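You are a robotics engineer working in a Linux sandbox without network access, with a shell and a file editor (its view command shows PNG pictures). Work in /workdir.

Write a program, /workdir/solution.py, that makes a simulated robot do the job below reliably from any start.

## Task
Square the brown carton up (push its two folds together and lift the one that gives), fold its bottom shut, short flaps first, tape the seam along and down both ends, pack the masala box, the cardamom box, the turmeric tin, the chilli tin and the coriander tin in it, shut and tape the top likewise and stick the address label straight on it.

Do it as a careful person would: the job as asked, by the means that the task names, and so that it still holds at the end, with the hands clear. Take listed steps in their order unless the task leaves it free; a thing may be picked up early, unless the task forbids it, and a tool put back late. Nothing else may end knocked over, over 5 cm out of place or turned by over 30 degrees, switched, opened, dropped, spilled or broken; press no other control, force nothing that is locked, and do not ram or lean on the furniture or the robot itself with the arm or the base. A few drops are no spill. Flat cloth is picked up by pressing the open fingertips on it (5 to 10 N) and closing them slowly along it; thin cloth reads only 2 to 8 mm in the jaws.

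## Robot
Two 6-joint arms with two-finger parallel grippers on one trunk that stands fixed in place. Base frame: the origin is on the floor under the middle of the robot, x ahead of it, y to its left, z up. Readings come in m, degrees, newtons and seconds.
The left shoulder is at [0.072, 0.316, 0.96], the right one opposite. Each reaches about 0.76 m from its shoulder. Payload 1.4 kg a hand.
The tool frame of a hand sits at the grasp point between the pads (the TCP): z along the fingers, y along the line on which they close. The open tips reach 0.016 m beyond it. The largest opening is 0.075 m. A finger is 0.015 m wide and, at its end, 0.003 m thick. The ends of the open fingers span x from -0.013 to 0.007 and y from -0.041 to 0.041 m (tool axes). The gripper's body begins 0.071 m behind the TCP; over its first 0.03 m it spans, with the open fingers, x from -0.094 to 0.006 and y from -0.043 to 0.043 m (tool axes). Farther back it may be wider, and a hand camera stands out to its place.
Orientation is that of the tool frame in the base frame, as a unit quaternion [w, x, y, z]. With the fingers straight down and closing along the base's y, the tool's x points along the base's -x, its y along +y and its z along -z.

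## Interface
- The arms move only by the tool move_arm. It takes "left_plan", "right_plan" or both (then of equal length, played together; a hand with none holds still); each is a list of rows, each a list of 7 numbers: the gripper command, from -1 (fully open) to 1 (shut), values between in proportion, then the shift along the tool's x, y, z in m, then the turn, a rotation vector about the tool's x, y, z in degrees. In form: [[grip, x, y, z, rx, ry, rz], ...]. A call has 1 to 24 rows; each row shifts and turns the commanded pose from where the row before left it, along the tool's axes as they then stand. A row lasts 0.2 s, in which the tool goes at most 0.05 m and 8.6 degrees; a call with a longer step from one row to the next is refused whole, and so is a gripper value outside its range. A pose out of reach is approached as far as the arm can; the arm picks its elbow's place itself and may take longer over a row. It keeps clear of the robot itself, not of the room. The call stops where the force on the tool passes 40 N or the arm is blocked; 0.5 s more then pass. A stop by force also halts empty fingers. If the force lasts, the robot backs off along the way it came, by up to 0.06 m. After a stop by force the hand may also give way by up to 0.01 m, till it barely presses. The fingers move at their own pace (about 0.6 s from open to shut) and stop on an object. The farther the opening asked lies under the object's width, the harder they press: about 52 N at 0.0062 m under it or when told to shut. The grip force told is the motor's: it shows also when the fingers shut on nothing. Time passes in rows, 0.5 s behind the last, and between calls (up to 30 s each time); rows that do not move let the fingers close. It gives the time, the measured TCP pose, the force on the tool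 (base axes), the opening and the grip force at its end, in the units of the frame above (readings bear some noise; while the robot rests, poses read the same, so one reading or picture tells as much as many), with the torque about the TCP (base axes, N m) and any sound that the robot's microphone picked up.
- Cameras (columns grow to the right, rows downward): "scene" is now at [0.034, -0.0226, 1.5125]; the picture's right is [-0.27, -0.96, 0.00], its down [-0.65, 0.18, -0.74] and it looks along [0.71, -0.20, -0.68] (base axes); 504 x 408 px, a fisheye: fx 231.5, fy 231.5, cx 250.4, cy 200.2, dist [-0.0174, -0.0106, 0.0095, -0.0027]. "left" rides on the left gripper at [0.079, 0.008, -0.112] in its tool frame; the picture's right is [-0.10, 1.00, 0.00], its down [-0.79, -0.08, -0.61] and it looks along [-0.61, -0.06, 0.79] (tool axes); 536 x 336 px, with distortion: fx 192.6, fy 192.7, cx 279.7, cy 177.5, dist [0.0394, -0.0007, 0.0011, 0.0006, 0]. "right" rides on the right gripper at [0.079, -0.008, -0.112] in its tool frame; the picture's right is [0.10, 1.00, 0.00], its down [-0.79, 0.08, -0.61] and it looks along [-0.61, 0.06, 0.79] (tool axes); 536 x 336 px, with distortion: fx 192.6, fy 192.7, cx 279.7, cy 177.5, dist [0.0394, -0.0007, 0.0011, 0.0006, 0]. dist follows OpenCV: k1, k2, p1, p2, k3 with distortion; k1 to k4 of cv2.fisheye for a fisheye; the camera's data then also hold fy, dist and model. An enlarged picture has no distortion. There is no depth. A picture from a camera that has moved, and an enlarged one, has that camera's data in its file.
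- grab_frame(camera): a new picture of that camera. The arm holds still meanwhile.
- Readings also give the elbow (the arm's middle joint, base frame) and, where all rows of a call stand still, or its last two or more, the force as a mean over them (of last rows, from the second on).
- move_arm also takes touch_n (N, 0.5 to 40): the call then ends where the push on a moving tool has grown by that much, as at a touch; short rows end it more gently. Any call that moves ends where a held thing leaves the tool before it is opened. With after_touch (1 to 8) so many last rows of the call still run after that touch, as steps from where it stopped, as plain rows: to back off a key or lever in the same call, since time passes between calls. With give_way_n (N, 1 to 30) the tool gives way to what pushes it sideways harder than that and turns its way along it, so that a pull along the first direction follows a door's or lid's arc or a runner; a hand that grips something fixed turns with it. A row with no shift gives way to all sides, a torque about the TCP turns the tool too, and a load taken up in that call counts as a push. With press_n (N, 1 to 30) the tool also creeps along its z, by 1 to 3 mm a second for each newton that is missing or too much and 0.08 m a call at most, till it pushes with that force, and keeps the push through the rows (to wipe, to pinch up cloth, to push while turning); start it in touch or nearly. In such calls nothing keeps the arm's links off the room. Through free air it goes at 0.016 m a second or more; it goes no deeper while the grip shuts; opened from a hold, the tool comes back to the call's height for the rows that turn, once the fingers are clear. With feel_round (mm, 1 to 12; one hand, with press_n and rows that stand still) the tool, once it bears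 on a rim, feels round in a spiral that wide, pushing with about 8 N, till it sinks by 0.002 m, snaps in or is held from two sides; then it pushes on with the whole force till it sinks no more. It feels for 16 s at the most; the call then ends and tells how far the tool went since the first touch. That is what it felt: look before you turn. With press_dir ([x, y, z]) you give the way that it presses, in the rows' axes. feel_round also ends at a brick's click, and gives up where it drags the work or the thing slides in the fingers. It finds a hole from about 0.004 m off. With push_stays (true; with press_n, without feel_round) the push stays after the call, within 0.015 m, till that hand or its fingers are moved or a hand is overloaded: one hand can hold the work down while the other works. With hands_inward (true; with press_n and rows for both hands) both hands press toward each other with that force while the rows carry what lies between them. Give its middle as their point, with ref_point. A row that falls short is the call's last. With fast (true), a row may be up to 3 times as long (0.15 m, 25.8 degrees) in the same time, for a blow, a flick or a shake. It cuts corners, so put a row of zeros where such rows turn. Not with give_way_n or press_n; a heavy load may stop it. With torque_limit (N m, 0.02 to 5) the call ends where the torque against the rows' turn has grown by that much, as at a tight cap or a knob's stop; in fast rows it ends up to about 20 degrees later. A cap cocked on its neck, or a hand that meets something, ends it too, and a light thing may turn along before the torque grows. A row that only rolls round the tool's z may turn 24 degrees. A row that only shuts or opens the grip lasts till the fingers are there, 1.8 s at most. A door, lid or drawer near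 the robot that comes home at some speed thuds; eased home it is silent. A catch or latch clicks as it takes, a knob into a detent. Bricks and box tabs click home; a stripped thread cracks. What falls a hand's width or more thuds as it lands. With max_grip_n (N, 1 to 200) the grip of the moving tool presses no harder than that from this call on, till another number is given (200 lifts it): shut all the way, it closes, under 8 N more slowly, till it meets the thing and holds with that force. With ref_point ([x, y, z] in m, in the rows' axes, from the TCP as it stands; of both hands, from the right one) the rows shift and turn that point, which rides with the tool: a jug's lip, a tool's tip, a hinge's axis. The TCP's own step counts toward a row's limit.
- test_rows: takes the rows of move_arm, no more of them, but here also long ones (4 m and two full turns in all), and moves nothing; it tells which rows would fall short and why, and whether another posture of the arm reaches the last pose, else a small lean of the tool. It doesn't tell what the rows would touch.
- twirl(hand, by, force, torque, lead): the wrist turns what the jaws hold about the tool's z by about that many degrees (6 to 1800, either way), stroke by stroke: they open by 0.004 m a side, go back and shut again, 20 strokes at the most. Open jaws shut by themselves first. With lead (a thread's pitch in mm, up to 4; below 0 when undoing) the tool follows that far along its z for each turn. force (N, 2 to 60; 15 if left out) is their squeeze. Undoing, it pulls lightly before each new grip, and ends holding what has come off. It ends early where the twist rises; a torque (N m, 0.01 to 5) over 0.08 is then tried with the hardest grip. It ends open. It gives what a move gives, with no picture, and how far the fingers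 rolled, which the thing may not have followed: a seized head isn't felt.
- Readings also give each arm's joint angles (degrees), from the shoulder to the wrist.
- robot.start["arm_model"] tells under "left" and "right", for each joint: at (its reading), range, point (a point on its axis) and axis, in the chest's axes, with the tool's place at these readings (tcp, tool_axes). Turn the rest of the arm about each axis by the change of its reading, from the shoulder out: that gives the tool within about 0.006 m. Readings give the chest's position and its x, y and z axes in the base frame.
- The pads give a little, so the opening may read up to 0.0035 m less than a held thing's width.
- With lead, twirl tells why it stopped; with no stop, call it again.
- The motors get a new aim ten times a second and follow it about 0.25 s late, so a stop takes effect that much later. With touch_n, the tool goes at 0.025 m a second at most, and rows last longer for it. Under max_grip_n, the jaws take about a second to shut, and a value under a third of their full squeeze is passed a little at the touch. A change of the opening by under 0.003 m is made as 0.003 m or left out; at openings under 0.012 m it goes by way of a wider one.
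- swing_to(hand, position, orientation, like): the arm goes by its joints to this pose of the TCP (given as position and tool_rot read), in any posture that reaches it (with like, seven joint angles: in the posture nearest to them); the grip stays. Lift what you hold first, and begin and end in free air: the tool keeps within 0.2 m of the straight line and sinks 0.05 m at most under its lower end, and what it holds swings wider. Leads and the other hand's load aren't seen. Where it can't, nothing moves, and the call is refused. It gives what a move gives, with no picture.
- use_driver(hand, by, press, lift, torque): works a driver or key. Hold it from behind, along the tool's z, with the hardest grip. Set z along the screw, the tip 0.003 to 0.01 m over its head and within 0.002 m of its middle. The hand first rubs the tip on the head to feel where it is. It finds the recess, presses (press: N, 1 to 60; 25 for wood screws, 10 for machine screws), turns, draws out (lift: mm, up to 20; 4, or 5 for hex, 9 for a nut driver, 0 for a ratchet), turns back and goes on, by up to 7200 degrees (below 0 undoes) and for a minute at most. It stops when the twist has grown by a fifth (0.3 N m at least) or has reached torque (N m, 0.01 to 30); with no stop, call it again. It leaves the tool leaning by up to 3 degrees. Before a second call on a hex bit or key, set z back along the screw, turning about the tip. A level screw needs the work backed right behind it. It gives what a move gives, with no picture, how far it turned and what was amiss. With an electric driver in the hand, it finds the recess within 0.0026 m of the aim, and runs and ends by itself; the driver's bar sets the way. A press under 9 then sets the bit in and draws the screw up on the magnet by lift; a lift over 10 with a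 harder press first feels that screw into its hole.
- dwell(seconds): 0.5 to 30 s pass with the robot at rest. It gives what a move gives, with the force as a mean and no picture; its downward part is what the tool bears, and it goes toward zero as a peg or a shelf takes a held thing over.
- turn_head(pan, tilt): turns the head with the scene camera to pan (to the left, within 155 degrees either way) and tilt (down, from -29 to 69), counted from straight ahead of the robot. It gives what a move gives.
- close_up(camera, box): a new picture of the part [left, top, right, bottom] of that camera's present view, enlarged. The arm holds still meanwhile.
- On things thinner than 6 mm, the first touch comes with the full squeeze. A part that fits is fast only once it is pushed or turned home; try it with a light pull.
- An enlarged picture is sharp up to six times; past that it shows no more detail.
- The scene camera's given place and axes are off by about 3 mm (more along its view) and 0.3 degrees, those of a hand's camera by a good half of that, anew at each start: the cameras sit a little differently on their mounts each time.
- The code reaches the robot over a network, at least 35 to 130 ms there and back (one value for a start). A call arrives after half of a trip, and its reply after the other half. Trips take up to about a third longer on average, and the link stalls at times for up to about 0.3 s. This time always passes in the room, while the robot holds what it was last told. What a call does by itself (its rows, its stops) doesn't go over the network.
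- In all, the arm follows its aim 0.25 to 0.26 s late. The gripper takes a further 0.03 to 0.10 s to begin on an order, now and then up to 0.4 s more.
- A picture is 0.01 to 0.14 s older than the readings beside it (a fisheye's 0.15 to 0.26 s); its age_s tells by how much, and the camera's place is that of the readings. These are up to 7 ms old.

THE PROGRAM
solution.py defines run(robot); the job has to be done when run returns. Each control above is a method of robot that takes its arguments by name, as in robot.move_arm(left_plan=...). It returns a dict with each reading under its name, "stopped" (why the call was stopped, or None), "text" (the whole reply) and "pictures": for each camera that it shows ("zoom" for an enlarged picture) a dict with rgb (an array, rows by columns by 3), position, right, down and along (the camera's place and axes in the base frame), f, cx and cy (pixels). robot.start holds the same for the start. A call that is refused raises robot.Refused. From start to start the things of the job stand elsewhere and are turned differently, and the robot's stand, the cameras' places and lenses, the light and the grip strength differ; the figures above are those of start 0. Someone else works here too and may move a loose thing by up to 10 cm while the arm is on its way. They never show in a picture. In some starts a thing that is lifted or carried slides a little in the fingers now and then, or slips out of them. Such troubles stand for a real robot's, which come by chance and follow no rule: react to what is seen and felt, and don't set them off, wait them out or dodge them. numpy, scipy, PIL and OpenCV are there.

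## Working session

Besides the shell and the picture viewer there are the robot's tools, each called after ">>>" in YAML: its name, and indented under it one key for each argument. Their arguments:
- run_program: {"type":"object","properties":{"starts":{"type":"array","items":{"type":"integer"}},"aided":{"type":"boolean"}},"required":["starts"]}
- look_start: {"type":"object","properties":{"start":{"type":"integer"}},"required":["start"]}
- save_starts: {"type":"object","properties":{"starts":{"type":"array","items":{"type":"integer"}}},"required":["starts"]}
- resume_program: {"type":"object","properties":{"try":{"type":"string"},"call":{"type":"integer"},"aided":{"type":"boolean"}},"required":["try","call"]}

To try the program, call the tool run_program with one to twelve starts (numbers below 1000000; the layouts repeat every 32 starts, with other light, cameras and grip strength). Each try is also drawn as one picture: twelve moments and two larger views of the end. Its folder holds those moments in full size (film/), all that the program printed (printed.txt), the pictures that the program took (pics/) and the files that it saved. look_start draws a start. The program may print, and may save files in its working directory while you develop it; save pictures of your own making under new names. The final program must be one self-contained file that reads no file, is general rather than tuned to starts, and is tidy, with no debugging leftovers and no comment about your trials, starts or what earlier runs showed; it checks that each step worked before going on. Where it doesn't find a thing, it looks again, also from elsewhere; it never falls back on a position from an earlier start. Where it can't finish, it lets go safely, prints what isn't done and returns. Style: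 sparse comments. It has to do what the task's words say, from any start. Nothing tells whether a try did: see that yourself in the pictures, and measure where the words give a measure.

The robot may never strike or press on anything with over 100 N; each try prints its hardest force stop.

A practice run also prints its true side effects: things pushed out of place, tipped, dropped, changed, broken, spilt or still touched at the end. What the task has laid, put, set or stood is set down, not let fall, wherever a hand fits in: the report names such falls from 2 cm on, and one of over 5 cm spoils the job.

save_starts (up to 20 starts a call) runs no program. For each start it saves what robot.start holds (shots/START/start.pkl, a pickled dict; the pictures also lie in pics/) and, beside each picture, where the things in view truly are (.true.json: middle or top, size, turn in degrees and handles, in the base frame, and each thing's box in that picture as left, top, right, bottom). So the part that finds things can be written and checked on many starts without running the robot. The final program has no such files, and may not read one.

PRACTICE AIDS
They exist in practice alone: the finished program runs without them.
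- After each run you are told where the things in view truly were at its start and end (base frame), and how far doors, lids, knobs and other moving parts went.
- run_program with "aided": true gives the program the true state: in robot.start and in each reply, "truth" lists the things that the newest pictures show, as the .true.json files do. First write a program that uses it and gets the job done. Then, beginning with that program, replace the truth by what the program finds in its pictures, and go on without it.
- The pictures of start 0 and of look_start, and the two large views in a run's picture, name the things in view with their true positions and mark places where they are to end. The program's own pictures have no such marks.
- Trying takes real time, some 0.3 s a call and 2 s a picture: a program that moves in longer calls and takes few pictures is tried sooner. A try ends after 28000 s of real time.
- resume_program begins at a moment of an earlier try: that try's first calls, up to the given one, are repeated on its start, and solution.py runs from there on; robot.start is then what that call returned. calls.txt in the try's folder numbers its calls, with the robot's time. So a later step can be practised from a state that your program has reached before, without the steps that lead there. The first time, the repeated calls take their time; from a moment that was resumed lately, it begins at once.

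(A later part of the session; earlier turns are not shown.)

```bash
cd /workdir/dev; sed -n 521,930p job.py
```

```text
        return self.R.p + (points - self.grip[0]) @ self.grip[1] @ self.R.R.T

    def lay_gun(self, pose):
        R = self.R
        self.gun_slid()
        self.travel({R: gun_hold(pose, self.grip, 0.055)})
        if self.gun_slid():
            self.travel({R: gun_hold(pose, self.grip, 0.055)})
        self.settle(R, within=0.003)
        unsure = self.taping and self.grip is not TAPE_GRIP
        self.go(R, *gun_hold(pose, self.grip, -0.001 - 0.01 * unsure), step=0.01, rest=1, strict=False)
        st(self, 'laid', R)  #D
        R.let_go()
        self.go(R, grip=opening(0.056))
        self.note_gun(pose)
        self.go(R, R.p + 0.07 * Z, step=0.025)

    def ease(self, pose, grips):
        """How well each grip takes the gun there: at 1 it has all the reach and room that it needs, below 0 too little."""
        p, Q = (np.array(v) for v in zip(*(gun_hold(pose, grip, h) for h in (0, 0.06) for grip in grips)))
        q, margin = self.R.chain.ik(p, Q)
        return np.minimum(margin / 3, self.room(self.R, q, 0.056, ignore=('table', 'gun')) / 0.01 + 1).reshape(2, -1).min(0).clip(None, 1)

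    def move_gun(self, goal):
        """Takes the gun to the goal or, if no grip does for both places, a part of the way."""
        here = self.ease(self.gun, GRIPS)
        for share in (1, 0.7, 0.4, 0):
            pose = goal if share == 1 else self.free_place(goal[2], share)
            if (ease := np.minimum(here, self.ease(pose, GRIPS))).max() > 0:
                grip = GRIPS[np.argmax(ease > 0.4 * ease.max())]
                print('gun move', self.gun.round(3), pose.round(3), np.argmax(ease > 0.4 * ease.max()), ease[0].round(2), ease.max().round(2))  #D
                self.take_gun(grip)
                return self.lay_gun(pose)
        raise Failed('the tape gun is out of reach')

    def free_place(self, yaw, share):
        yaw = self.gun[2] + share * wrap(yaw - self.gun[2])
        poses = np.array([(x, y, yaw) for x in np.arange(0.3, 0.5, 0.02) for y in np.arange(-0.4, -0.12, 0.02)])
        return poses[np.argmax(np.minimum(self.gun_room(poses), 1) - np.linalg.norm(poses[:, :2] - self.park[:2], axis=1))]

    def gun_at(self, goal):
        self.rest(self.R)
        self.see_tools()
        return np.linalg.norm(self.gun[:2] - goal[:2]) < 0.015 and abs(wrap(self.gun[2] - goal[2])) < 8

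    def bring_gun(self, goal):
        if not self.gun_at(goal):
            self.until(lambda: self.gun_at(goal), 'the tape gun is not in its place', self.move_gun, goal)

    def park_gun(self):
        self.park = self.parking()
        self.bring_gun(self.park)


UPSIDE_RIM, RIM = TABLE + HEIGHT + FLAP, TABLE + HEIGHT + 0.002


def flap_hold(yaw, pitch):
    """The right hand on a flap that leads off toward yaw, pitched down."""
    F = yawed(yaw) @ rot(Y, pitch)
    z = F @ yawed(35) @ X
    return tool(z, np.cross(z, F[:, 2]))


class Folder(Gunner):
    """Stands the carton up, folds its flaps and turns it over."""

    def see_box(self, rim, flaps, near=None, span=45):
        near = vec(*self.box.c[:2], self.box.yaw) if near is None else np.array(near)
        for _ in range(2):
            pose = self.search('the carton', ((near[:2] + (0.04, 0), 75), (near[:2], 115)),
                               lambda pic: find_box(pic.ignore(self.whole, self.drawings), near, rim, flaps, span))
            if np.linalg.norm(pose[:2] - near[:2]) < 0.07:
                break
            near[:2] = pose[:2]
        self.note_box(pose, rim)

    def box_at(self, pose, within, degrees):
        return np.linalg.norm(self.box.c[:2] - pose[:2]) < within and abs(wrap(self.box.yaw - pose[2], 180)) < degrees

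    def note_box(self, pose, rim):
        self.box, self.shear, self.flaps = Box(*pose[:3], rim), pose[3], pose[4:]
        self.blocks['carton'] = self.box.block(FLAP * sincos(min(abs(self.flaps)))[1], 0.01 - 2 * FLAP * min(sincos(min(self.flaps))[0], 0))
        err(self, 'box', pose)  #D

    def stands(self, rim, flaps, find_lying, lying_shape, near):
        """Tells whether the carton stands; if not, self.lying is where it lies."""
        def find(pic):
            score = carton_score(pic.ignore(self.whole, self.drawings)) * pic.free
            standing, self.lying = find_box(pic, vec(*BENCH), rim, (flaps,) * 4, 90), find_lying(pic, near)
            worth = [-np.inf if standing is None else pic.total(score, box_shape(standing, rim)),
                     -np.inf if self.lying is None else pic.total(score, lying_shape(self.lying))]
            print('stands', np.round(worth), standing if worth[0] > worth[1] else self.lying)  #D
            if worth[0] > worth[1]:
                self.note_box(standing, rim)
            return None if max(worth) < 0 else worth[0] > worth[1]

        return self.search('the carton', (((0.45, 0.04), 90), ((0.45, 0.04), 125)), find)

    def take_flap(self, edge, yaw, pitch):
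        R, hold, lying = self.R, flap_hold(yaw, pitch), pitch < 60
        g = edge + 0.014 * (yawed(yaw) @ X if lying else -Z)
        self.travel({R: (g - 0.055 * hold[:, 2], hold, opening(0.05))})
        self.settle(R, within=0.003)
        self.go(R, g + 0.008 * lying * Z, step=0.012)
        self.move({R: [(g + h * lying * pitch / 22 * Z, hold, grip) for h, grip in ((0.013, 0.4), (0.019, 0.9), (0.021, 1))]}, max_grip_n=200, rest=2)
        st(self, 'flap', R), tr(self, 'now', 'brown carton'), print('pitch', pitch)  #D
        if not 0.0008 < R.gap < 0.008:
            raise Upset('the flap was missed')
        return g

    def stand_up(self, edge, yaw, end):
        """Takes the lying carton by the edge of its upper flap and raises it till it hangs over end."""
        def room(pitch):
            hold = flap_hold(yaw, pitch)
            return self.room(self.R, self.R.chain.ik(edge + 0.008 * Z - 0.03 * hold[:, 2], hold)[0], 0.05, ignore=('carton',))[0]

        low = next((a for a in range(22, 40, 3) if room(a) > 0.014), 40)
        g = self.take_flap(edge, yaw, low)
        top = max(g[2] + 0.07, end[2] + 0.04)
        steps = ((0.1, g[2] + 0.013 + low / 1000, low + 2), (0.35, (g[2] + 2 * top) / 3, max(low + 2, 32)), (0.6, top, 48), (0.85, top, 68), (1, end[2] + 0.012, 88))
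        self.move({self.R: [(lifted(g + (end - g) * s, z), flap_hold(yaw + (-25 - yaw) * s, pitch)) for s, z, pitch in steps]}, step=0.016, turn=5)
        st(self, 'hung', self.R), tr(self, 'now', 'brown carton')  #D

    def set_down(self, edge, yaw):
        """Sets the hanging carton down with the held flap's edge there, facing yaw."""
        R, hold = self.R, flap_hold(yaw, 88)
        self.go(R, edge + 0.012 * Z, hold, step=0.016, turn=6)
        self.settle(R, within=0.004)
        self.go(R, edge - 0.016 * Z, step=0.008, touch_n=22, strict=False)
        st(self, 'set', R), tr(self, 'now', 'brown carton')  #D
        self.go(R, grip=opening(0.04))
        self.blocks['carton'] = Box(*BENCH, edge[2]).block(0, 0.01)
        self.go(R, R.cp - 0.05 * hold[:, 2])
        self.rest()

    def raise_tube(self):
        s, c = sincos(self.tube[3])
        edge = vec(*self.tube[:2], TABLE + 0.002) + yawed(self.tube[2]) @ vec(-HEIGHT / 2 - FLAP, 0.085 - WIDTH * c, WIDTH * s)
        goal = Box(*BENCH, UPSIDE_RIM)
        self.stand_up(edge, self.tube[2], vec(0.44, 0.01, UPSIDE_RIM + FLAP))
        self.set_down(goal.at(-0.01, -WIDTH / 2, FLAP), heading(-goal.n))

    def stand_tube(self):
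        self.see_tube(self.tube)
        for _ in range(4):
            if self.tube[3] < 65:
                self.square()
            self.attempt(self.raise_tube)
            if self.stands(UPSIDE_RIM, 0, find_tube, tube_shape, self.tube):
                return
            self.see_tube(self.lying)
        raise Failed('the carton could not be stood up')

    def fetch_box(self):
        """Carries the standing carton back to its place by one of its flaps."""
        def flaps(box, shear):
            across = yawed(-shear) @ box.n
            return [(box.at(h=FLAP) + s * half, heading(s * out)) for s in (1, -1)
                    for half, out in ((across * WIDTH / 2, box.n), (box.t * LENGTH / 2, np.cross(Z, across)))]

        def lean(edge, yaw):
            Q = self.R.leant(edge, flap_hold(yaw, 88), 1)
            return np.linalg.norm(turn_between(Q, flap_hold(yaw, 88))) + 90 * (self.R.margin(edge, Q) < 0)

        now, goal = flaps(self.box, self.shear), flaps(Box(*BENCH, self.box.c[2]), self.shear)
        ways = [(a, b) for i, a in enumerate(now) for b in goal[i % 2::2]]
        start, end = min(ways, key=lambda w: lean(*w[0]) + lean(*w[1]) + abs(wrap(w[0][1] - w[1][1])) / 30)
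        print('fetch', mm(start[0]), round(start[1]), round(end[1]), round(lean(*start)), round(lean(*end)))  #D
        if lean(*start) + lean(*end) > 35:
            raise Failed('the carton is out of reach')
        grip = self.take_flap(*start, 88)
        self.move({self.R: [(grip + 0.026 * Z,), ((grip + end[0]) / 2 + 0.019 * Z, flap_hold(start[1] + wrap(end[1] - start[1]) / 2, 88))]}, step=0.016, turn=6)
        self.set_down(*end)

    def shear_back(self):
        """Holds both long flaps, carries the tube to its place and bends it a little past square."""
        L, R = self.L, self.R
        rim, past = self.box.c[2], np.clip(0.9 * self.shear + 7 * np.sign(self.shear), -35, 35) * (abs(self.shear) > 2.5)
        now, goal = vec(*self.box.c[:2], self.box.yaw, self.shear), vec(*BENCH, -past)

        def holds(pose, back=0.0, gap=0.0):
            box = Box(*pose[:3], rim + FLAP - 0.016)
            half = (WIDTH / 2 + 0.001) * yawed(-pose[3]) @ box.n
            hands = {L: (box.c + half, tool(-Z - 0.6 * box.t, box.t)), R: (box.c - half, flap_hold(box.yaw - 270, 90))}
            return {a: (p - back * Q[:, 2], Q, opening(gap)) for a, (p, Q) in hands.items()}

        self.travel(holds(now, 0.055, 0.045))
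        self.settle(L, R, within=0.003)
        self.play(holds(now, 0, 0.045), step=0.014)
        self.play(holds(now), max_grip_n=200)
        st(self, 'both'), tr(self, 'now', 'brown carton')  #D
        if not all(0.0008 < a.gap < 0.008 for a in (L, R)):
            raise Upset('a flap was missed')
        self.play(*(holds(now + (goal - now) * s) for s in (0.25, 0.5, 0.75, 1)), step=0.012, turn=4, rest=3)
        st(self, 'bent'), tr(self, 'now', 'brown carton')  #D
        self.play(holds((*BENCH, 0)), step=0.012, rest=1)
        self.play(holds((*BENCH, 0), 0, 0.035))
        self.blocks['carton'] = Box(*BENCH, rim).block(FLAP, 0.01)
        self.play(holds((*BENCH, 0), 0.055, 0.035))

    def true_tube(self, flaps, slack=1):
        for _ in range(6):
            if abs(self.shear) < 3.5 * slack and self.box_at(BENCH, 0.015 * slack, 5 * slack):
                return
            self.attempt(self.shear_back if self.box_at(BENCH, 0.07, 28) else self.fetch_box)
            self.see_box(self.box.c[2], flaps, BENCH, 90)
        if abs(self.shear) > 7 * slack or not self.box_at(BENCH, 0.03 * slack, 10 * slack):
            raise Failed('the carton does not stay square and in its place')

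    def crease(self, end):
        """Pinches a short flap and tips it in. A mere push would shear the open tube flat."""
        R, wall = self.R, Box(*self.box.at(end * LENGTH / 2)[:2], self.box.yaw - self.shear, UPSIDE_RIM)

        def hold(angle, back=0.0, gap=0.0):
            s, c = sincos(angle)
            along = c * Z - s * end * wall.t
            Q = tool(np.interp(angle, (0, 55), (0.95, 0.7)) * wall.n - along, -wall.n)
            return wall.at(0, 0.005, -0.004) + 0.062 * along - back * Q[:, 2], Q, opening(gap)

        start = self.flaps[int(end < 0)]
        self.travel({R: hold(start, 0.055, 0.045)})
        self.settle(R, within=0.003)
        self.go(R, *hold(start, 0, 0.045), step=0.014)
        self.go(R, grip=1, max_grip_n=200)
        if not 0.0008 < R.gap < 0.008:
            raise Upset('a flap was missed')
        self.move({R: [hold(a) for a in np.linspace(start, 57, 5)[1:]]}, turn=5, rest=1)
        st(self, 'crease', R), tr(self, 'now', 'brown carton')  #D
        self.move({R: [hold(42), hold(28), hold(28, 0, 0.03)]}, turn=5, rest=1)
        self.go(R, *hold(25, 0.06, 0.03))
        tr(self, 'now', 'brown carton')  #D

    def crease_flaps(self):
        self.true_tube((0, 0, 0, 0), 4)
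        for end, flaps in ((1, (20, 0, 0, 0)), (-1, (20, 20, 0, 0))):
            self.flaps[int(end < 0)] = 0
            for _ in range(3):
                self.attempt(self.crease, end)
                self.see_box(UPSIDE_RIM, flaps)
                if self.flaps[int(end < 0)] > 12:
                    break
            else:
                raise Failed('the short flaps do not fold')
        self.true_tube((20, 20, 0, 0))

    def flap_pose(self, arm, short, angle, face=1, force=0.0):
        """The shut fingertips on the flap of that arm's side, from outside (face 1) or from inside."""
        t, n = self.box.t, self.box.n
        inward = -arm.side * (t if short else n)
        aside = np.interp(angle, (0, 45), (0, 0.035)) * (arm.side > 0 and self.box.c[2] == RIM)
        hinge = self.box.c - (inward * LENGTH / 2 + 0.012 * n if short else inward * WIDTH / 2 + aside * t)
        if short and arm.side > 0:
            R = tool(-Z + np.interp(angle, (30, 120), (0.7, 0.45)) * inward, t)
        elif short:
            R = tool(-Z + np.interp(angle, (-30, 0, 120), (0.95, 0.75, 0.45)) * n, -n)
        else:
            R = tool(-Z + (0.8 * inward - 0.7 * t if arm.side > 0 else 0.6 * inward - 0.1 * t), t)
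        s, c = sincos(angle)
        along, normal = s * inward + c * Z, face * (s * Z - c * inward)
        tip = hinge + np.interp(angle, (0, 90), (0.064, 0.053)) * along + 0.006 * normal
        if face * angle < 0:
            tip = hinge + FLAP * along - 0.02 * Z - 0.006 * face * inward
        return fingertip(arm, tip, arm.leant(tip - 0.016 * R[:, 2], R, 2), -force * normal)

    def bar_pose(self, h):
        """The slanted back of the right fingers level over both short flaps."""
        R = rot(self.box.t, -5) @ tool(-Z - 0.79 * self.box.t, -self.box.t)
        return self.box.at(-0.058, -0.027, h) - R @ vec(-0.005, 0, 0.016), R, 1

    def reach_flaps(self, arms, short, angle, face=1):
        goal = {a: self.flap_pose(a, short, angle, face) for a in arms}
        over = {a: lifted(p, self.box.c[2] + 0.11) for a, (p, R, _) in goal.items()}
        self.travel({a: (over[a], a.leant(over[a], goal[a][1]), 1) for a in arms})
        self.settle(*arms, within=0.004)
        self.move({a: [goal[a]] for a in arms}, step=0.02)

    def sweep(self, arms, short, start, end, face=1, force=0.0):
        angles = np.linspace(start, end, 2 + int(abs(end - start) / 15))[1:]
        self.move({a: [self.flap_pose(a, short, k, face, force) for k in angles] for a in arms}, step=0.016, rest=int(force > 0))

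    def rise(self, *arms):
        self.move({a: [(p := lifted(a.cp, self.box.c[2] + 0.11), a.leant(p, a.cR))] for a in arms})

    def fold_short(self):
        arms, start = (self.L, self.R), max(min(self.flaps[:2]) - 15, -65)
        self.reach_flaps(arms, True, start)
        self.sweep(arms, True, start, 125, force=2)
        tr(self, 'now', 'brown carton'), print('short', [self.box.local(a.tip).round(3) for a in arms])  #D
        self.sweep(arms, True, 125, 50)
        self.rise(*arms)
        tr(self, 'now', 'brown carton')  #D

    def press_long(self, start):
        """Presses both long flaps home and lets them spring back."""
        arms = (self.L, self.R)
        self.sweep(arms, False, start, 75, force=3)
        self.sweep(arms, False, 75, 93, force=7)
        st(self, 'shut'), tr(self, 'now', 'brown carton')  #D
        self.sweep(arms, False, 93, 35)
        self.rise(*arms)
        self.blocks['carton'] = self.box.block(0.055, 0.01)
        self.rest()
        self.see_box(self.box.c[2], (90, 90, 50, 50))

    def nip(self, end):
        """Squeezes a short flap flat against the inside of its wall, so that it springs back level."""
        R, Q = self.R, tool(-Z + 0.45 * self.box.n, -self.box.n)

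        def straddle(h, gap=0.06, off=0.0):
            p = self.box.at(end * (LENGTH / 2 + 0.002 + off - gap / 2), 0.005, h) - 0.016 * Q[:, 2]
            return p, R.leant(p, Q, 3), opening(gap)

        self.travel({R: straddle(0.095, off=0.01)})
        self.go(R, *straddle(0.045, off=0.01))
        self.settle(R, within=0.003)
        self.move({R: [straddle(-0.01, off=0.01), straddle(-0.048, off=0.002)]}, step=0.012)
        self.move({R: [straddle(-0.048, gap) for gap in (0.045, 0.03, 0.018, 0.012)]}, max_grip_n=200, rest=2, strict=False)
        self.go(R, grip=opening(0.007), rest=2, strict=False)
        st(self, 'nip', R), tr(self, 'now', 'brown carton')  #D
        self.move({R: [straddle(-0.045, 0.03), straddle(-0.03, 0.05, 0.004), straddle(0.01, off=0.01), straddle(0.095)]}, step=0.02)
        tr(self, 'now', 'brown carton')  #D

    def shut_bottom(self):
        """The short flaps have to lie level, or they jam the long ones."""
        arms = (self.L, self.R)
        self.fold_short()
        self.rest(self.L)
        for end in (-1, 1):
            self.nip(end)
        self.rest()
        self.see_box(UPSIDE_RIM, (90, 90, 0, 0))
        self.true_tube((90, 90, 0, 0))
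        self.reach_flaps(arms, False, -20)
        self.sweep(arms, False, -20, 45, force=2)
        tr(self, 'now', 'brown carton'), print('long', [self.box.local(a.tip).round(3) for a in arms])  #D
        self.press_long(45)

    def shut_top(self):
        """The goods stop the short flaps, so the right hand holds them down while the far flap goes over them."""
        L, R, box = self.L, self.R, self.box
        self.fold_short()
        start = max(min(self.flaps[2:]) - 20, -65)
        self.reach_flaps((L,), False, start)
        self.travel({R: self.bar_pose(0.1)})
        self.move({R: [self.bar_pose(0.05)]})
        self.settle(R)
        self.move({R: [self.bar_pose(-0.004)]}, step=0.012, rest=1)
        tr(self, 'now', 'brown carton')  #D
        self.sweep((L,), False, start, 54, force=3)
        st(self, 'long'), tr(self, 'now', 'brown carton')  #D
        self.move({R: [self.bar_pose(0.055)]}, step=0.025)
        self.move({R: [self.bar_pose(0.085), self.bar_pose(0.12)], L: [self.flap_pose(L, False, a, 1, 3) for a in (62, 80)]}, step=0.02)
        tr(self, 'now', 'brown carton')  #D
        self.blocks['carton'] = box.block(0.07, 0.01)
        self.reach_flaps((R,), False, start)
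        self.sweep((R,), False, start, 60, force=3)
        self.press_long(60)

    def pinch_way(self, arm, tips, inward):
        """The best way to hold the shut fingers while their tip goes along these points on a wall."""
        ways = np.array([tool(-Z + k * inward + j * np.cross(Z, inward), yawed(a) @ X) for k in (0.5, 0.9) for j in (0, -0.7, 0.7) for a in range(0, 360, 30)])
        q, margin = zip(*(arm.chain.ik(tip - 0.016 * ways[:, :, 2], ways) for tip in tips))
        room = np.minimum(self.room(arm, q[0], 0), self.room(arm, q[-1], 0, ignore=('carton',)))
        return ways[np.argmax(np.minimum(np.min(margin, axis=0), 20) + 1000 * np.minimum(room, 0.012))]

    def steer_box(self, goal):
        """Slides the closed carton toward the goal between two fingertips."""
        now, rim = vec(*self.box.c[:2], self.box.yaw), self.box.c[2]
        by = vec(*(goal[:2] - now[:2]), np.clip(wrap(goal[2] - now[2], 180), -65, 65))
        middle = now[2] + by[2] / 2
        across = 90 * round((80 - middle) / 90)
        half = (WIDTH if across % 180 else LENGTH) / 2

        def out(arm, s):
            return arm.side * yawed(now[2] + s * by[2] + across) @ X

        def tip(arm, s, off=0.0):
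            return lifted(now + s * by, rim - 0.03) + (half + 0.003 + off) * out(arm, s)

        hands = {a: self.pinch_way(a, [tip(a, 0, 0.02), tip(a, 0.5), tip(a, 1, 0.03)], -out(a, 0.5)) for a in (self.L, self.R)}

        def pinch(s, off=0.0, force=0.0):
            return {a: fingertip(a, tip(a, s, off), R, -force * out(a, s)) for a, R in hands.items()}

        self.travel(pinch(0, 0.035))
        self.settle(self.L, self.R, within=0.004)
        self.play(pinch(0, 0, 8), step=0.012)
        st(self, 'pinch'), tr(self, 'brown carton')  #D
        self.play(*(pinch(s, 0, 8) for s in np.linspace(0, 1, 6)[1:]), step=0.015)
        st(self, 'steered'), tr(self, 'brown carton')  #D
        self.play(pinch(1, 0.035), step=0.018)
        self.note_box(vec(*(now + by), 0, *self.flaps), rim)

    def place_box(self, goal, within, degrees):
        for _ in range(5):
            if self.box_at(goal, within, degrees):
                return
            flaps = self.flaps
            self.attempt(self.steer_box, np.array(goal))
            self.see_box(self.box.c[2], flaps, (*self.box.c[:2], goal[2]), 90)
        raise Failed('the carton could not be slid into its place')

    def clamp(self, centre, yaw, roll, force=0.0, off=0.0):
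        """The open left fingertips and the shut right ones on the long walls, rolled with the carton."""
        n = yawed(yaw - 90) @ X
        left, right = (centre + s * (WIDTH / 2 + 0.0015 + off) * n for s in (1, -1))
        Rl, Rr = tool(rot(n, roll - 82) @ -Z - n, -n), tool(rot(n, roll - 58) @ -Z + n, n) @ rot(Z, -90)
        return {self.L: (*self.L.loaded(left - Rl @ (0.005, 0, 0.016), Rl, (-force * n, left)), opening(0.055)),
                self.R: (*self.R.loaded(right - Rr @ (0, 0, 0.017), Rr, (force * n, right)), 1)}
```

```bash
cd /workdir/dev; sed -n 931,1290p job.py
```

```text
    def roll_over(self):
        """Takes the carton between the hands and lays it on its far end, the open side toward the robot."""
        self.place_box((BENCH[0] + 0.01, BENCH[1], 154), 0.03, 13)
        box, yaw = self.box, 168
        ahead, n = -yawed(yaw) @ X, yawed(yaw - 90) @ X
        middle, foot = box.at(h=0.001 - HEIGHT / 2), vec(max(0.325, self.edge + 0.025), 0.035, TABLE)

        def rolled(angle):
            return foot + rot(n, angle) @ ((FLAP + HEIGHT / 2) * Z - (LENGTH / 2 + 0.002) * ahead)

        self.travel(self.clamp(middle, box.yaw, 0, 0, 0.04))
        self.play(self.clamp(middle, box.yaw, 0, 0, 0.02), step=0.02)
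        self.settle(self.L, self.R)
        self.play(self.clamp(middle, box.yaw, 0, 11), step=0.006, turn=2, rest=1)
        st(self, 'clamp'), tr(self, 'brown carton'), print('slack', (self.L.tip - self.R.tip) @ box.n - WIDTH)  #D
        way = [(lifted(middle + (rolled(55) - middle) * s, middle[2] + h), box.yaw + (yaw - box.yaw) * s, 60 * s)
               for s, h in ((0, 0.042), (0.25, 0.057), (0.5, 0.067), (0.75, 0.067), (1, 0.057))]
        self.play(*(self.clamp(*w, 12) for w in way + [(rolled(a), yaw, a) for a in (60, 70, 80, 90)]), step=0.012, turn=4)
        self.play(*(self.clamp(rolled(90), yaw, 85, 0, off) for off in (0.025, 0.045)), step=0.012)
        self.note_upended(vec(*(foot + (FLAP + HEIGHT) / 2 * ahead)[:2], yaw - 180))
        print('lying', self.lying)  #D
        st(self, 'rolled'), tr(self, 'now', 'brown carton')  #D

    def note_upended(self, pose):
        self.lying, self.blocks['carton'] = pose, [slab(pose, (FLAP + HEIGHT, WIDTH + 0.005, LENGTH + 0.005))]

    def stand_upright(self):
        self.note_upended(self.lying)
        goal = Box(*BENCH, RIM)
        edge = lifted(self.lying, TABLE + LENGTH + 0.002) - yawed(self.lying[2]) @ X * (FLAP + HEIGHT) / 2
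        self.stand_up(edge, self.lying[2], goal.at(-LENGTH / 2, 0, FLAP + 0.02))
        self.set_down(goal.at(-LENGTH / 2, 0, FLAP), heading(-goal.t))

    def upended(self):
        return not self.stands(UPSIDE_RIM, 90, find_upended, upended_shape, vec(self.edge + 0.14, 0.02, -12))

    def upright(self):
        return self.stands(RIM, 0, find_upended, upended_shape, self.lying)

    def turn_over(self):
        self.until(self.upended, 'the carton could not be tipped over', self.roll_over, tries=3)
        self.until(self.upright, 'the carton could not be stood upright', self.stand_upright, tries=4)

    def spread(self, short, angle):
        """Bends a pair of flaps outward."""
        arms = (self.L, self.R)
        self.reach_flaps(arms, short, 22, -1)
        self.sweep(arms, short, 22, angle, -1, 1)
        st(self, 'spread'), tr(self, 'now', 'brown carton')  #D
        self.sweep(arms, short, angle, -10, -1)
        self.rise(*arms)
        self.blocks['carton'] = self.box.block(0.07, 0.11)

    def spread_flaps(self):
        self.true_tube((0, 0, 0, 0))
        self.spread(False, -88)
        self.spread(True, -88)
        self.rest()
        self.see_box(RIM, (-45, -45, -45, -45))


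STRIP = np.array([(x, y, z) for x, y in ((0.079, 0.0439), (0.1517, -0.0428), (0.1545, -0.0505), (0.151, -0.059)) for z in (0.005, 0.053)])
WALL, OVER, TAIL = LENGTH / 2 + 0.014, 0.012, -0.044


class Taper(Folder):
    """Steers the gun's roller in the seam's plane: s along the seam, h over the top, with the handle leant ahead."""

    def gun_pose(self, s, h, lean, along=0.0, onto=0.0):
        box, (sin, cos) = self.box, sincos(lean)
        G = np.column_stack([-Z * cos - box.t * sin, Z * sin - box.t * cos, -box.n])
        r = box.at(*(self.shift + (s, 0.0008 * abs(along), h)))
        return self.R.loaded(r + G @ (self.grip[0] - ROLLER), G @ self.grip[1], (along * box.t - onto * Z, r), (5 * Z, r - G @ (0.12, -0.05, 0)))

    def roll(self, *way, step=0.01):
        self.move({self.R: [self.gun_pose(*w) for w in way]}, step=step, turn=4, rest=1, strict=False)
        at = self.box.local(self.on_gun(ROLLER)) - self.shift
        if way[-1][3:4] != (-1.5,) or 'snap' in self.heard: print('roll', mm(way[-1][:2]), *way[-1][2:], 'at', mm(at), 'F', mm(self.box.local(self.box.c + self.R.force) / 1000), gunerr(self), self.last.get('heard', ''))  #D
        self.R.trim = self.R.trim - 0.5 * at[1] * self.box.n
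        return at

    def hover(self, s, h, lean):
        at = self.roll((s, h, lean), step=0.015)
        self.R.trim = self.R.trim - (at[0] - s) * self.box.t - (at[2] - h) * Z

    def sight_roller(self):
        """The arm bends, so the roller is not where its readings put it. A touch on the table and a look tell where it is."""
        R, box = self.R, self.box
        self.shift = vec(0, -0.16, TABLE + OVER - box.c[2])
        self.travel({R: self.gun_pose(-0.06, 0.04, 0)})
        self.check_grip()
        self.roll((-0.06, 0.025, 0))
        self.move({R: [self.gun_pose(-0.06, -0.035, 0)]}, step=0.004, touch_n=7, strict=False)
        high = np.clip(TABLE + OVER - self.on_gun(ROLLER)[2] - 0.002, -0.02, 0.02)
        print('touch', mm([high]), gunerr(self))  #D
        self.roll((-0.06, 0.04, 0))
        read, strip = self.on_gun(ROLLER), self.on_gun(STRIP)
        pic = self.look(read + 0.04 * Z, 60).ignore(self.whole, self.drawings)
        pic.free *= pic.mask([read + CORNERS * 0.085]) > pic.mask(box_shape((*box.c[:2], box.yaw, 0, *self.flaps), box.c[2]))
        tape = 2 * np.clip(pic.card(), 0, 1) - 1
        off = pic.fit(tape, lambda x: [strip + x], [(a, b, high) for a in (-0.015, 0, 0.015) for b in (-0.015, 0, 0.015)], (0.004, 0.004, 0), 3)
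        print('sight', mm(box.local(box.c + off)), round(pic.share(tape, [strip + off]), 2), gunerr(self))  #D
        if pic.share(tape, [strip + off]) < 0.2 or np.linalg.norm(off) > 0.045:
            raise Upset('the roller is not to be seen')
        self.shift = -box.local(box.c + off)

    def check_grip(self):
        if self.gun_slid():
            raise Upset('the tape gun has slid in the fingers')

    def pin(self, at, R, gap, force, above):
        L, p = self.L, at - 0.014 * R[:, 2]
        self.travel({L: (p + above * Z, R, opening(gap))})
        self.settle(L)
        push = 0.3 * force
        for _ in range(4):
            self.move({L: [L.loaded(p, R, (-push * Z, p))]}, step=0.01, rest=2)
            if L.force[2] > force - 3:
                break
            push += min(0.8 * (force - L.force[2]), 8)
        st(self, 'pin', L)  #D

    def unpin(self, aside):
        self.go(self.L, self.L.p + 0.055 * Z + aside, self.L.R, step=0.015)

    def is_shut(self):
        self.see_box(self.box.c[2], (90, 90, 90, 90))
        raised = flaps_raised(self.picture, (*self.box.c[:2], self.box.yaw), self.box.c[2])
        print('raised', np.round(raised, 2))  #D
        return max(raised) < 0.3

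    def hold_shut(self):
        """The open left hand presses both long flaps down."""
        for aside in (0, -0.009, 0.009):
            self.pin(self.box.at(0.06, aside, 0.006), tool(-Z - 0.6 * self.box.t, self.box.t), 0.075, 24, 0.08)
            if self.is_shut():
                return
            self.unpin(0.03 * Z)
        raise Upset('the long flaps cannot be held down')

    def start_tape(self):
        """Rolls up the far end and over its edge. The tape rips off its roll if it has taken."""
        self.travel({self.R: self.gun_pose(-0.15, 0.02, 0)})
        self.check_grip()
        for aside in (0, 0.011, -0.022):
            self.shift[1] += aside
            self.roll((-0.15, 0.02, 0), (-0.15, -0.03, 0), step=0.015)
            self.hover(-0.15, TAIL, 0)
            self.heard = []
            self.roll((-WALL, TAIL, 0, 9, -1))
            self.roll((-WALL, -0.03, 0, 9, -1))
            self.roll((-WALL, -0.016, 0, 9, -2), (-WALL, -0.01, 0, 1, -1))
            self.roll((-WALL, 0.018, 5, 0, -1), (-0.093, 0.018, 10, 1))
            if 'rip' in self.heard:
                return
        raise Upset('the tape does not take')

    def press_on(self, s, lean):
        at = self.roll((s, OVER, lean, 1, 7))
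        if at[0] < max(s - 0.04, -LENGTH / 2 - 0.004) or abs(at[1]) > 0.025:
            raise Upset('the roller has left the seam')
        return at

    def end_tape(self):
        """Rolls down the near end and tips the gun back till its blade cuts."""
        self.roll((0.1, 0.018, 54), (0.132, 0.018, 54), (0.132, -0.008, 54, 0, 2))
        self.roll((WALL, -0.01, 54, -7, 2))
        for onto in (1, 2.5, 4):
            if self.roll((WALL, TAIL, 54, -7, onto))[2] < TAIL + 0.008:
                break
        self.heard = []
        for lean in range(54, 13, -5):
            self.roll((WALL, TAIL, lean, -1.5))
            if 'snap' in self.heard:
                break
        self.roll((0.145, TAIL, lean), (0.145, 0.05, 10), step=0.015)

    def lay_tape(self):
        self.tape_ran = False
        self.place_box(BENCH, 0.025, 8)
        self.bring_gun(self.park)
        self.take_gun(TAPE_GRIP)
        self.sight_roller()
        self.hold_shut()
        box = self.box
        self.start_tape()
        self.shift[2] += self.press_on(-0.093, 12)[2] - OVER
        self.press_on(-0.05, 15)
        self.unpin(0.02 * box.t)
        self.pin(box.at(0, 0.06, 0.004), tool(-Z - 1.4 * box.n - 0.55 * box.t, -Z), 0.04, 20, 0.03)
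        self.press_on(0.02, 30)
        at = self.press_on(0.08, 50)
        self.shift[2] += at[2] - OVER
        self.roll((0.18 - at[0], OVER, 54, 1, 7))
        self.end_tape()
        self.tape_ran = True
        self.unpin(0.03 * box.n)
        self.rest(self.L)
        self.lay_gun(self.park)

    def taped(self):
        shut = self.is_shut()
        box, pic = self.box, self.picture
        patches = [[[box.at(s, w, 0.003) + CORNERS * (0.025, 0.016, 0) @ yawed(-box.yaw)] for w in (0, -0.055, 0.055)] for s in np.linspace(-0.09, 0.09, 7)]
        richer = [pic.share(pic.sat, seam) - np.mean([pic.share(pic.sat, side) for side in sides]) for seam, *sides in patches]
        tail, *sides = [pic.share(pic.sat - pic.hue / 60, [box.at(LENGTH / 2, w, -0.034) + CORNERS * (0, 0.016, 0.012) @ yawed(-box.yaw)]) for w in (0, -0.052, 0.052)]
        print('taped', np.round(richer, 2), round(tail - np.mean(sides), 2))  #D
        return shut and self.tape_ran and min(richer) > 0.08 and tail - np.mean(sides) > 0.06

    def tape_seam(self):
        self.until(self.taped, 'the seam is not taped', self.lay_tape, tries=4)


SLOTS = ((-0.057, -0.033, 22), (-0.057, 0.033, 22), (0.074, -0.033, 3), (0.074, 0.033, 3), (0.019, 0, 15))


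class Packer(Taper):
    def sight_held(self, name, hang):
        """Where the held thing truly is against the hand's reading, along and across the carton."""
        L, box = self.L, self.box
        seen = find_held(self.look(L.p, 50), name, vec(*L.p[:2], box.yaw), L.p[2] - hang)
        if seen is None:
            raise Upset(f'the {name} is not to be seen in the hand')
        s, w, _ = np.clip(box.local(seen) - box.local(L.p), -0.02, 0.02)
        self.across.append(w)
        print('held', mm((s, w)), thing(self, name) and mm(box.local(np.array(thing(self, name)['centre'])) - box.local(L.p)))  #D
        return s * box.t + np.median(self.across) * box.n

    def pack_one(self, name, s, w, pitch):
        L, box = self.L, self.box
        self.see_goods(name)
        pitches = sorted(range(0, pitch + 11, 4), key=lambda a: abs(a - pitch))
        if (way := self.grasp(name, pitches)) is None:
            self.set_aside(name, [BENCH_ZONE])
            if (way := self.grasp(name, pitches)) is None:
                raise Failed(f'the {name} cannot be taken upright')
        self.pick(name, way)
        R = rot(box.t, -7 * np.sign(w)) @ yawed(box.yaw + 180) @ rot(Y, -pitch) @ down()
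        hang = GRASP_Z - TABLE + 0.00025 * pitch
        spot = lifted(box.at(s, w), TABLE + 0.009 + hang)
        inward = lifted(box.c - spot, 0) * 0.25
        over = spot + inward + 0.165 * Z
        self.travel({L: (over, L.leant(over, R, 8))})
        self.go(L, spot + inward + 0.11 * Z, R, step=0.02)
        self.settle(L)
        spot = spot - self.sight_held(name, hang)
        self.move({L: [(spot + inward + 0.055 * Z,), (spot + 0.045 * Z,)]}, step=0.015)
        self.put(spot, L.gap + 0.012)
        intrue(self, name, s, w)  #D
        self.move({L: [(spot + 0.045 * Z,), (spot + inward + 0.11 * Z,), (over, L.leant(over, R, 8))]}, step=0.025)

    def packed(self, name):
        self.see_box(RIM, self.flaps)
        pic = self.picture
        mouth = pic.mask([self.box.c + CORNERS * (LENGTH, WIDTH, 0) @ yawed(-self.box.yaw)]) > 0
        return any(area > 0.0003 for area, _ in pic.blobs(goods_colour(pic, name)[1] & mouth, TABLE + 0.04, 3))

    def pack(self):
        self.across = []
        for name, slot in zip(GOODS, SLOTS):
            self.until(lambda: self.packed(name), f'the {name} is not in the carton', self.pack_one, name, *slot)
            del self.goods[name]
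            self.blocks.pop(name, None)


ASIDE = -0.028


def pinch_pose(tip, yaw, pitch):
    """Jaws that close on a level sheet, with their ends at tip."""
    R = yawed(yaw) @ rot(Y, 90 - pitch) @ tool(X, Y)
    return tip - 0.016 * R[:, 2], R


class Job(Packer):
    def return_gun(self):
        self.bring_gun(self.gun_home)

    def turn_box(self):
        self.place_box((*BENCH[:2], 208), 0.025, 7)

    def peel_label(self):
        R = self.R
        self.see_tools()
        ahead, middle = yawed(self.label[2]) @ X, lifted(self.label, LABEL_Z)
        p, Q = pinch_pose(middle + 0.002 * Z - 0.046 * ahead, self.label[2], 45)
        self.travel({R: (p - 0.05 * Q[:, 2], Q, opening(0.04))})
        self.settle(R)
        seen = find_label_near(self.glance(R), self.label)
        print('label hover', seen is not None and mm((seen - middle) @ yawed(self.label[2])))  #D
        if seen is None or np.linalg.norm(seen - middle) > 0.025:
            raise Upset('the label has been moved')
        p = p + 0.6 * (seen - middle)
        self.go(R, p, step=0.01)
        self.settle(R)
        self.glance(R)  #D
        self.go(R, grip=1, max_grip_n=7)
        self.go(R, grip=1, max_grip_n=200)
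        st(self, 'label', R)  #D
        if not 0.0008 < R.gap < 0.008:
            raise Upset('the label was missed')
        R.load = np.array([[x, 0, z, 0.015] for x in (-0.025, 0.025) for z in (0.03, 0.06, 0.1)])
        self.go(R, p + 0.1 * Z - 0.05 * ahead, step=0.012)
        self.glance(R), tr(self, 'address label')  #D

    def label_hold(self, ahead, h):
        return pinch_pose(self.box.at(-ahead, ASIDE, h), self.box.yaw - 180, 58)

    def aim_label(self):
        """Steers the hanging label over its place, by sight."""
        R, box = self.R, self.box
        p, Q = self.label_hold(-0.02, 0.092)
        self.travel({R: (p, Q)})
        self.settle(R)
        edge = p + 0.005 * Q[:, 2]
        for _ in range(4):
            pic = self.look(box.at(0, ASIDE, 0.05), 45)
            pic.free[:] = 1
            seen = find_held_label(pic, edge, box.yaw - 180)
            tr(self, 'address label')  #D
            if seen is None:
                raise Upset('the label is not in the hand')
            off, turned = lifted(seen - edge, 0), seen[2] - box.yaw + 180
            if np.linalg.norm(off) < 0.004 and abs(turned) < 1.5:
                return
            R.trim, R.twist = R.trim - off, yawed(-turned) @ R.twist
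            self.go(R, rest=1)

    def dab(self, at, force, gap=0.0):
        """The left fingertips press on the top."""
        Q = tool(-Z - 0.6 * self.box.n, self.box.n)
        return (*fingertip(self.L, at, Q, -force * Z)[:2], opening(gap))

    def lay_label(self):
        L, R, box = self.L, self.R, self.box
        self.aim_label()
        for k, w in enumerate(((-0.02, 0.075), (-0.021, 0.062), (-0.03, 0.048), (-0.039, 0.035), (-0.044, 0.024))):
            self.move({R: [self.label_hold(*w)]}, step=0.008, rest=1)
            st(self, 'lay', R), tr(self, 'address label')  #D
        self.look(box.at(0, ASIDE, 0.03), 45)  #D
        self.travel({L: self.dab(box.at(-0.028, ASIDE, 0.045), 0, 0.03)})
        self.settle(L)
        self.move({L: [self.dab(box.at(-0.028, ASIDE, 0.002), 8, 0.03)]}, step=0.008, rest=1)
        st(self, 'dab'), self.look(box.at(0, ASIDE, 0.03), 45), tr(self, 'address label')  #D
        R.let_go()
        self.go(R, R.cp + 0.006 * Z, grip=opening(0.015))
        self.go(R, R.cp + 0.04 * box.t, step=0.006)
        st(self, 'back', R), self.look(box.at(0, ASIDE, 0.03), 45), tr(self, 'address label')  #D
        self.go(R, R.cp + 0.03 * box.t + 0.05 * Z)
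        self.rest(R)
        self.move({L: [self.dab(box.at(-0.028, ASIDE, 0.04), 0, 0.03)]}, step=0.015)
        self.look(box.at(0, ASIDE, 0.03), 45), tr(self, 'address label')  #D
        self.move({L: [self.dab(box.at(0.03, ASIDE, 0.04), 0, 0.03), self.dab(box.at(0.03, ASIDE, 0.002), 8, 0.03)]}, step=0.012, rest=1)
        st(self, 'dab', L)  #D
        self.move({L: [self.dab(box.at(0.03, ASIDE, 0.05), 0, 0.03)]}, step=0.015)
        self.rest()
        self.see_box(RIM, (90, 90, 90, 90))
        print(find_stuck_label(self.picture, vec(*self.box.at(0, ASIDE)[:2], self.box.yaw), RIM + 0.003), self.box.at(0, ASIDE)), tr(self, 'address label')  #D
```

```bash
cd /workdir; cat lg1 lg; ls runs | tail -12; ./lg1 094 67 '== return_gun' 60; grep -n "def turn_box" -A32 dev/old/job_c9.py
```

```text
#!/bin/bash
# usage: lg1 RUN START [from pattern] [lines]
sed -n "/${3:-.}/,\$p" /workdir/runs/$1_start$2/log.txt | sed 's/array//g; s/np.float64//g; s/brown carton /bc /g; s/=-0/=0/g; s/  */ /g; s/(the readings.*//' | cut -c1-170 | head -${4:-60}
#!/bin/bash
# usage: lg RUN [pattern of the stage to start from]
for d in /workdir/runs/$1_*; do echo "#### $d"; if [ -n "$2" ]; then sed -n "/$2/,\$p" $d/log.txt; else cat $d/log.txt; fi | sed 's/array//g; s/np.float64//g; s/brown carton /bc /g; s/=-0/=0/g; s/   */ /g' | cut -c1-200; done
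087_start66
087_start67
088_start64
088_start65
088_start66
088_start67
089_start65
090_start65
091_start65
092_start67
093_start67
094_start67
== return_gun @619 t=1262 cpu=43
 pinch l t1278 485,103,824 e 20,14,-14 F 12,10,0 gap 0.0
 pinch r t1278 397,-38,830 e -25,-17,-14 F -11,-15,6 gap 0.0
 T: bc 484,97,792/-35/90
 steered l t1279 427,104,823 e 6,25,-17 F 6,20,6 gap 0.0
 steered r t1279 445,-63,827 e -11,-22,-11 F -3,-17,7 gap 0.0
 T: bc 447,97,792/-2/90
seen box 435,20 208,0,90,90,90,90 err -5,-1 18.0 90
seen box 443,22 191,0,90,90,90,90 err 3,1 0.5 90
 pinch l t1311 430,102,831 e -8,19,-9 F -8,16,10 gap 0.0
 pinch r t1311 454,-66,826 e 12,-18,-11 F 0,-12,2 gap 0.0
 T: bc 428,95,792/10/90
 steered l t1312 428,100,828 e 6,27,-14 F 4,16,8 gap 0.0
 steered r t1312 463,-63,820 e 17,-20,-12 F -2,-14,2 gap 0.0
 T: bc 428,95,792/10/90
seen box 435,20 208,0,90,90,90,90 err 3,5 14.0 90
seen box 433,16 194,0,90,90,90,90 err 2,1 0.2 90
 pinch l t1344 416,95,830 e -11,20,-11 F -7,17,9 gap 0.0
 pinch r t1344 450,-70,825 e 14,-17,-12 F 2,-12,-1 gap 0.0
 T: bc 414,88,792/14/90
 steered l t1346 414,95,828 e -7,22,-15 F 3,14,7 gap 0.0
 steered r t1346 469,-64,823 e 22,-21,-10 F -1,-16,1 gap 0.0
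 T: bc 414,88,792/14/90
seen box 435,20 208,0,90,90,90,90 err 8,6 12.0 90
seen box 429,15 196,0,90,90,90,90 err 2,1 0.2 90
 pinch l t1378 411,92,832 e -11,19,-10 F -6,16,9 gap 0.0
 pinch r t1378 445,-74,823 e 12,-21,-13 F 5,-11,0 gap 0.0
 T: bc 409,84,792/15/90
 steered l t1379 411,92,830 e -10,20,-12 F 1,12,6 gap 0.0
 steered r t1379 464,-68,820 e 17,-24,-13 F -1,-17,3 gap 0.0
 T: bc 409,84,792/15/90
seen box 435,20 208,0,90,90,90,90 err 10,9 12.0 90
seen box 427,13 196,0,90,90,90,90 err 2,1 0.5 90
 pinch l t1412 408,92,832 e -12,22,-10 F -8,18,12 gap 0.0
 pinch r t1412 446,-72,825 e 15,-16,-10 F 6,-12,0 gap 0.0
 T: bc 405,84,792/16/90
 steered l t1414 408,93,831 e -13,20,-12 F 0,12,7 gap 0.0
 steered r t1414 469,-64,823 e 22,-21,-10 F 1,-16,2 gap 0.0
 T: bc 405,84,792/16/90
seen box 435,20 208,0,90,90,90,90 err 11,8 11.0 90
seen box 427,14 197,0,90,90,90,90 err 2,2 0.2 90
FAILED turn_box the carton could not be slid into its place
 T: bc 402,85,792/17/90
1096:    def turn_box(self, yaw=210):
1097-        """Turns the carton to the left on the spot, a fingertip on each long wall."""
1098-        box = self.box
1099-
1100-        def tips(turned, off=0.0):
1101-            now = Box(*box.c[:2], turned, RIM)
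1102-            hands = {self.L: tool(-Z - 0.6 * now.n, now.t), self.R: tool(-Z + 0.9 * box.n, -box.n)}
1103-            return {a: fingertip(a, now.at(0.075 * a.side, (WIDTH / 2 + 0.004 + off) * a.side, -0.04), R) for a, R in hands.items()}
1104-
1105-        self.travel(tips(box.yaw, 0.035))
1106-        self.settle(self.L, self.R, within=0.004)
1107-        self.play(*(tips(a) for a in np.linspace(box.yaw, yaw, 7)), tips(yaw, 0.035), step=0.018)
1108-        self.blocks['carton'] = Box(*box.c[:2], yaw, RIM).block(0.01, 0.02)
1109-        self.rest()
1110-        self.see_box(RIM, (90, 90, 90, 90), (*box.c[:2], yaw))
1111-
1112-    def peel_label(self):
1113-        R = self.R
1114-        self.see_tools()
1115-        ahead, middle = yawed(self.label[2]) @ X, lifted(self.label, LABEL_Z)
1116-        p, Q = pinch_pose(middle + 0.002 * Z - 0.046 * ahead, self.label[2], 45)
1117-        self.travel({R: (p - 0.05 * Q[:, 2], Q, opening(0.04))})
1118-        self.settle(R)
1119-        seen = find_label_near(self.glance(R), self.label)
1120-        print('label hover', seen is not None and mm((seen - middle) @ yawed(self.label[2])))  #D
1121-        if seen is None or np.linalg.norm(seen - middle) > 0.025:
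1122-            raise Upset('the label has been moved')
1123-        p = p + 0.6 * (seen - middle)
1124-        self.go(R, p, step=0.01)
1125-        self.settle(R)
1126-        self.glance(R)  #D
1127-        self.go(R, grip=1, max_grip_n=7)
1128-        self.go(R, grip=1, max_grip_n=200)
```

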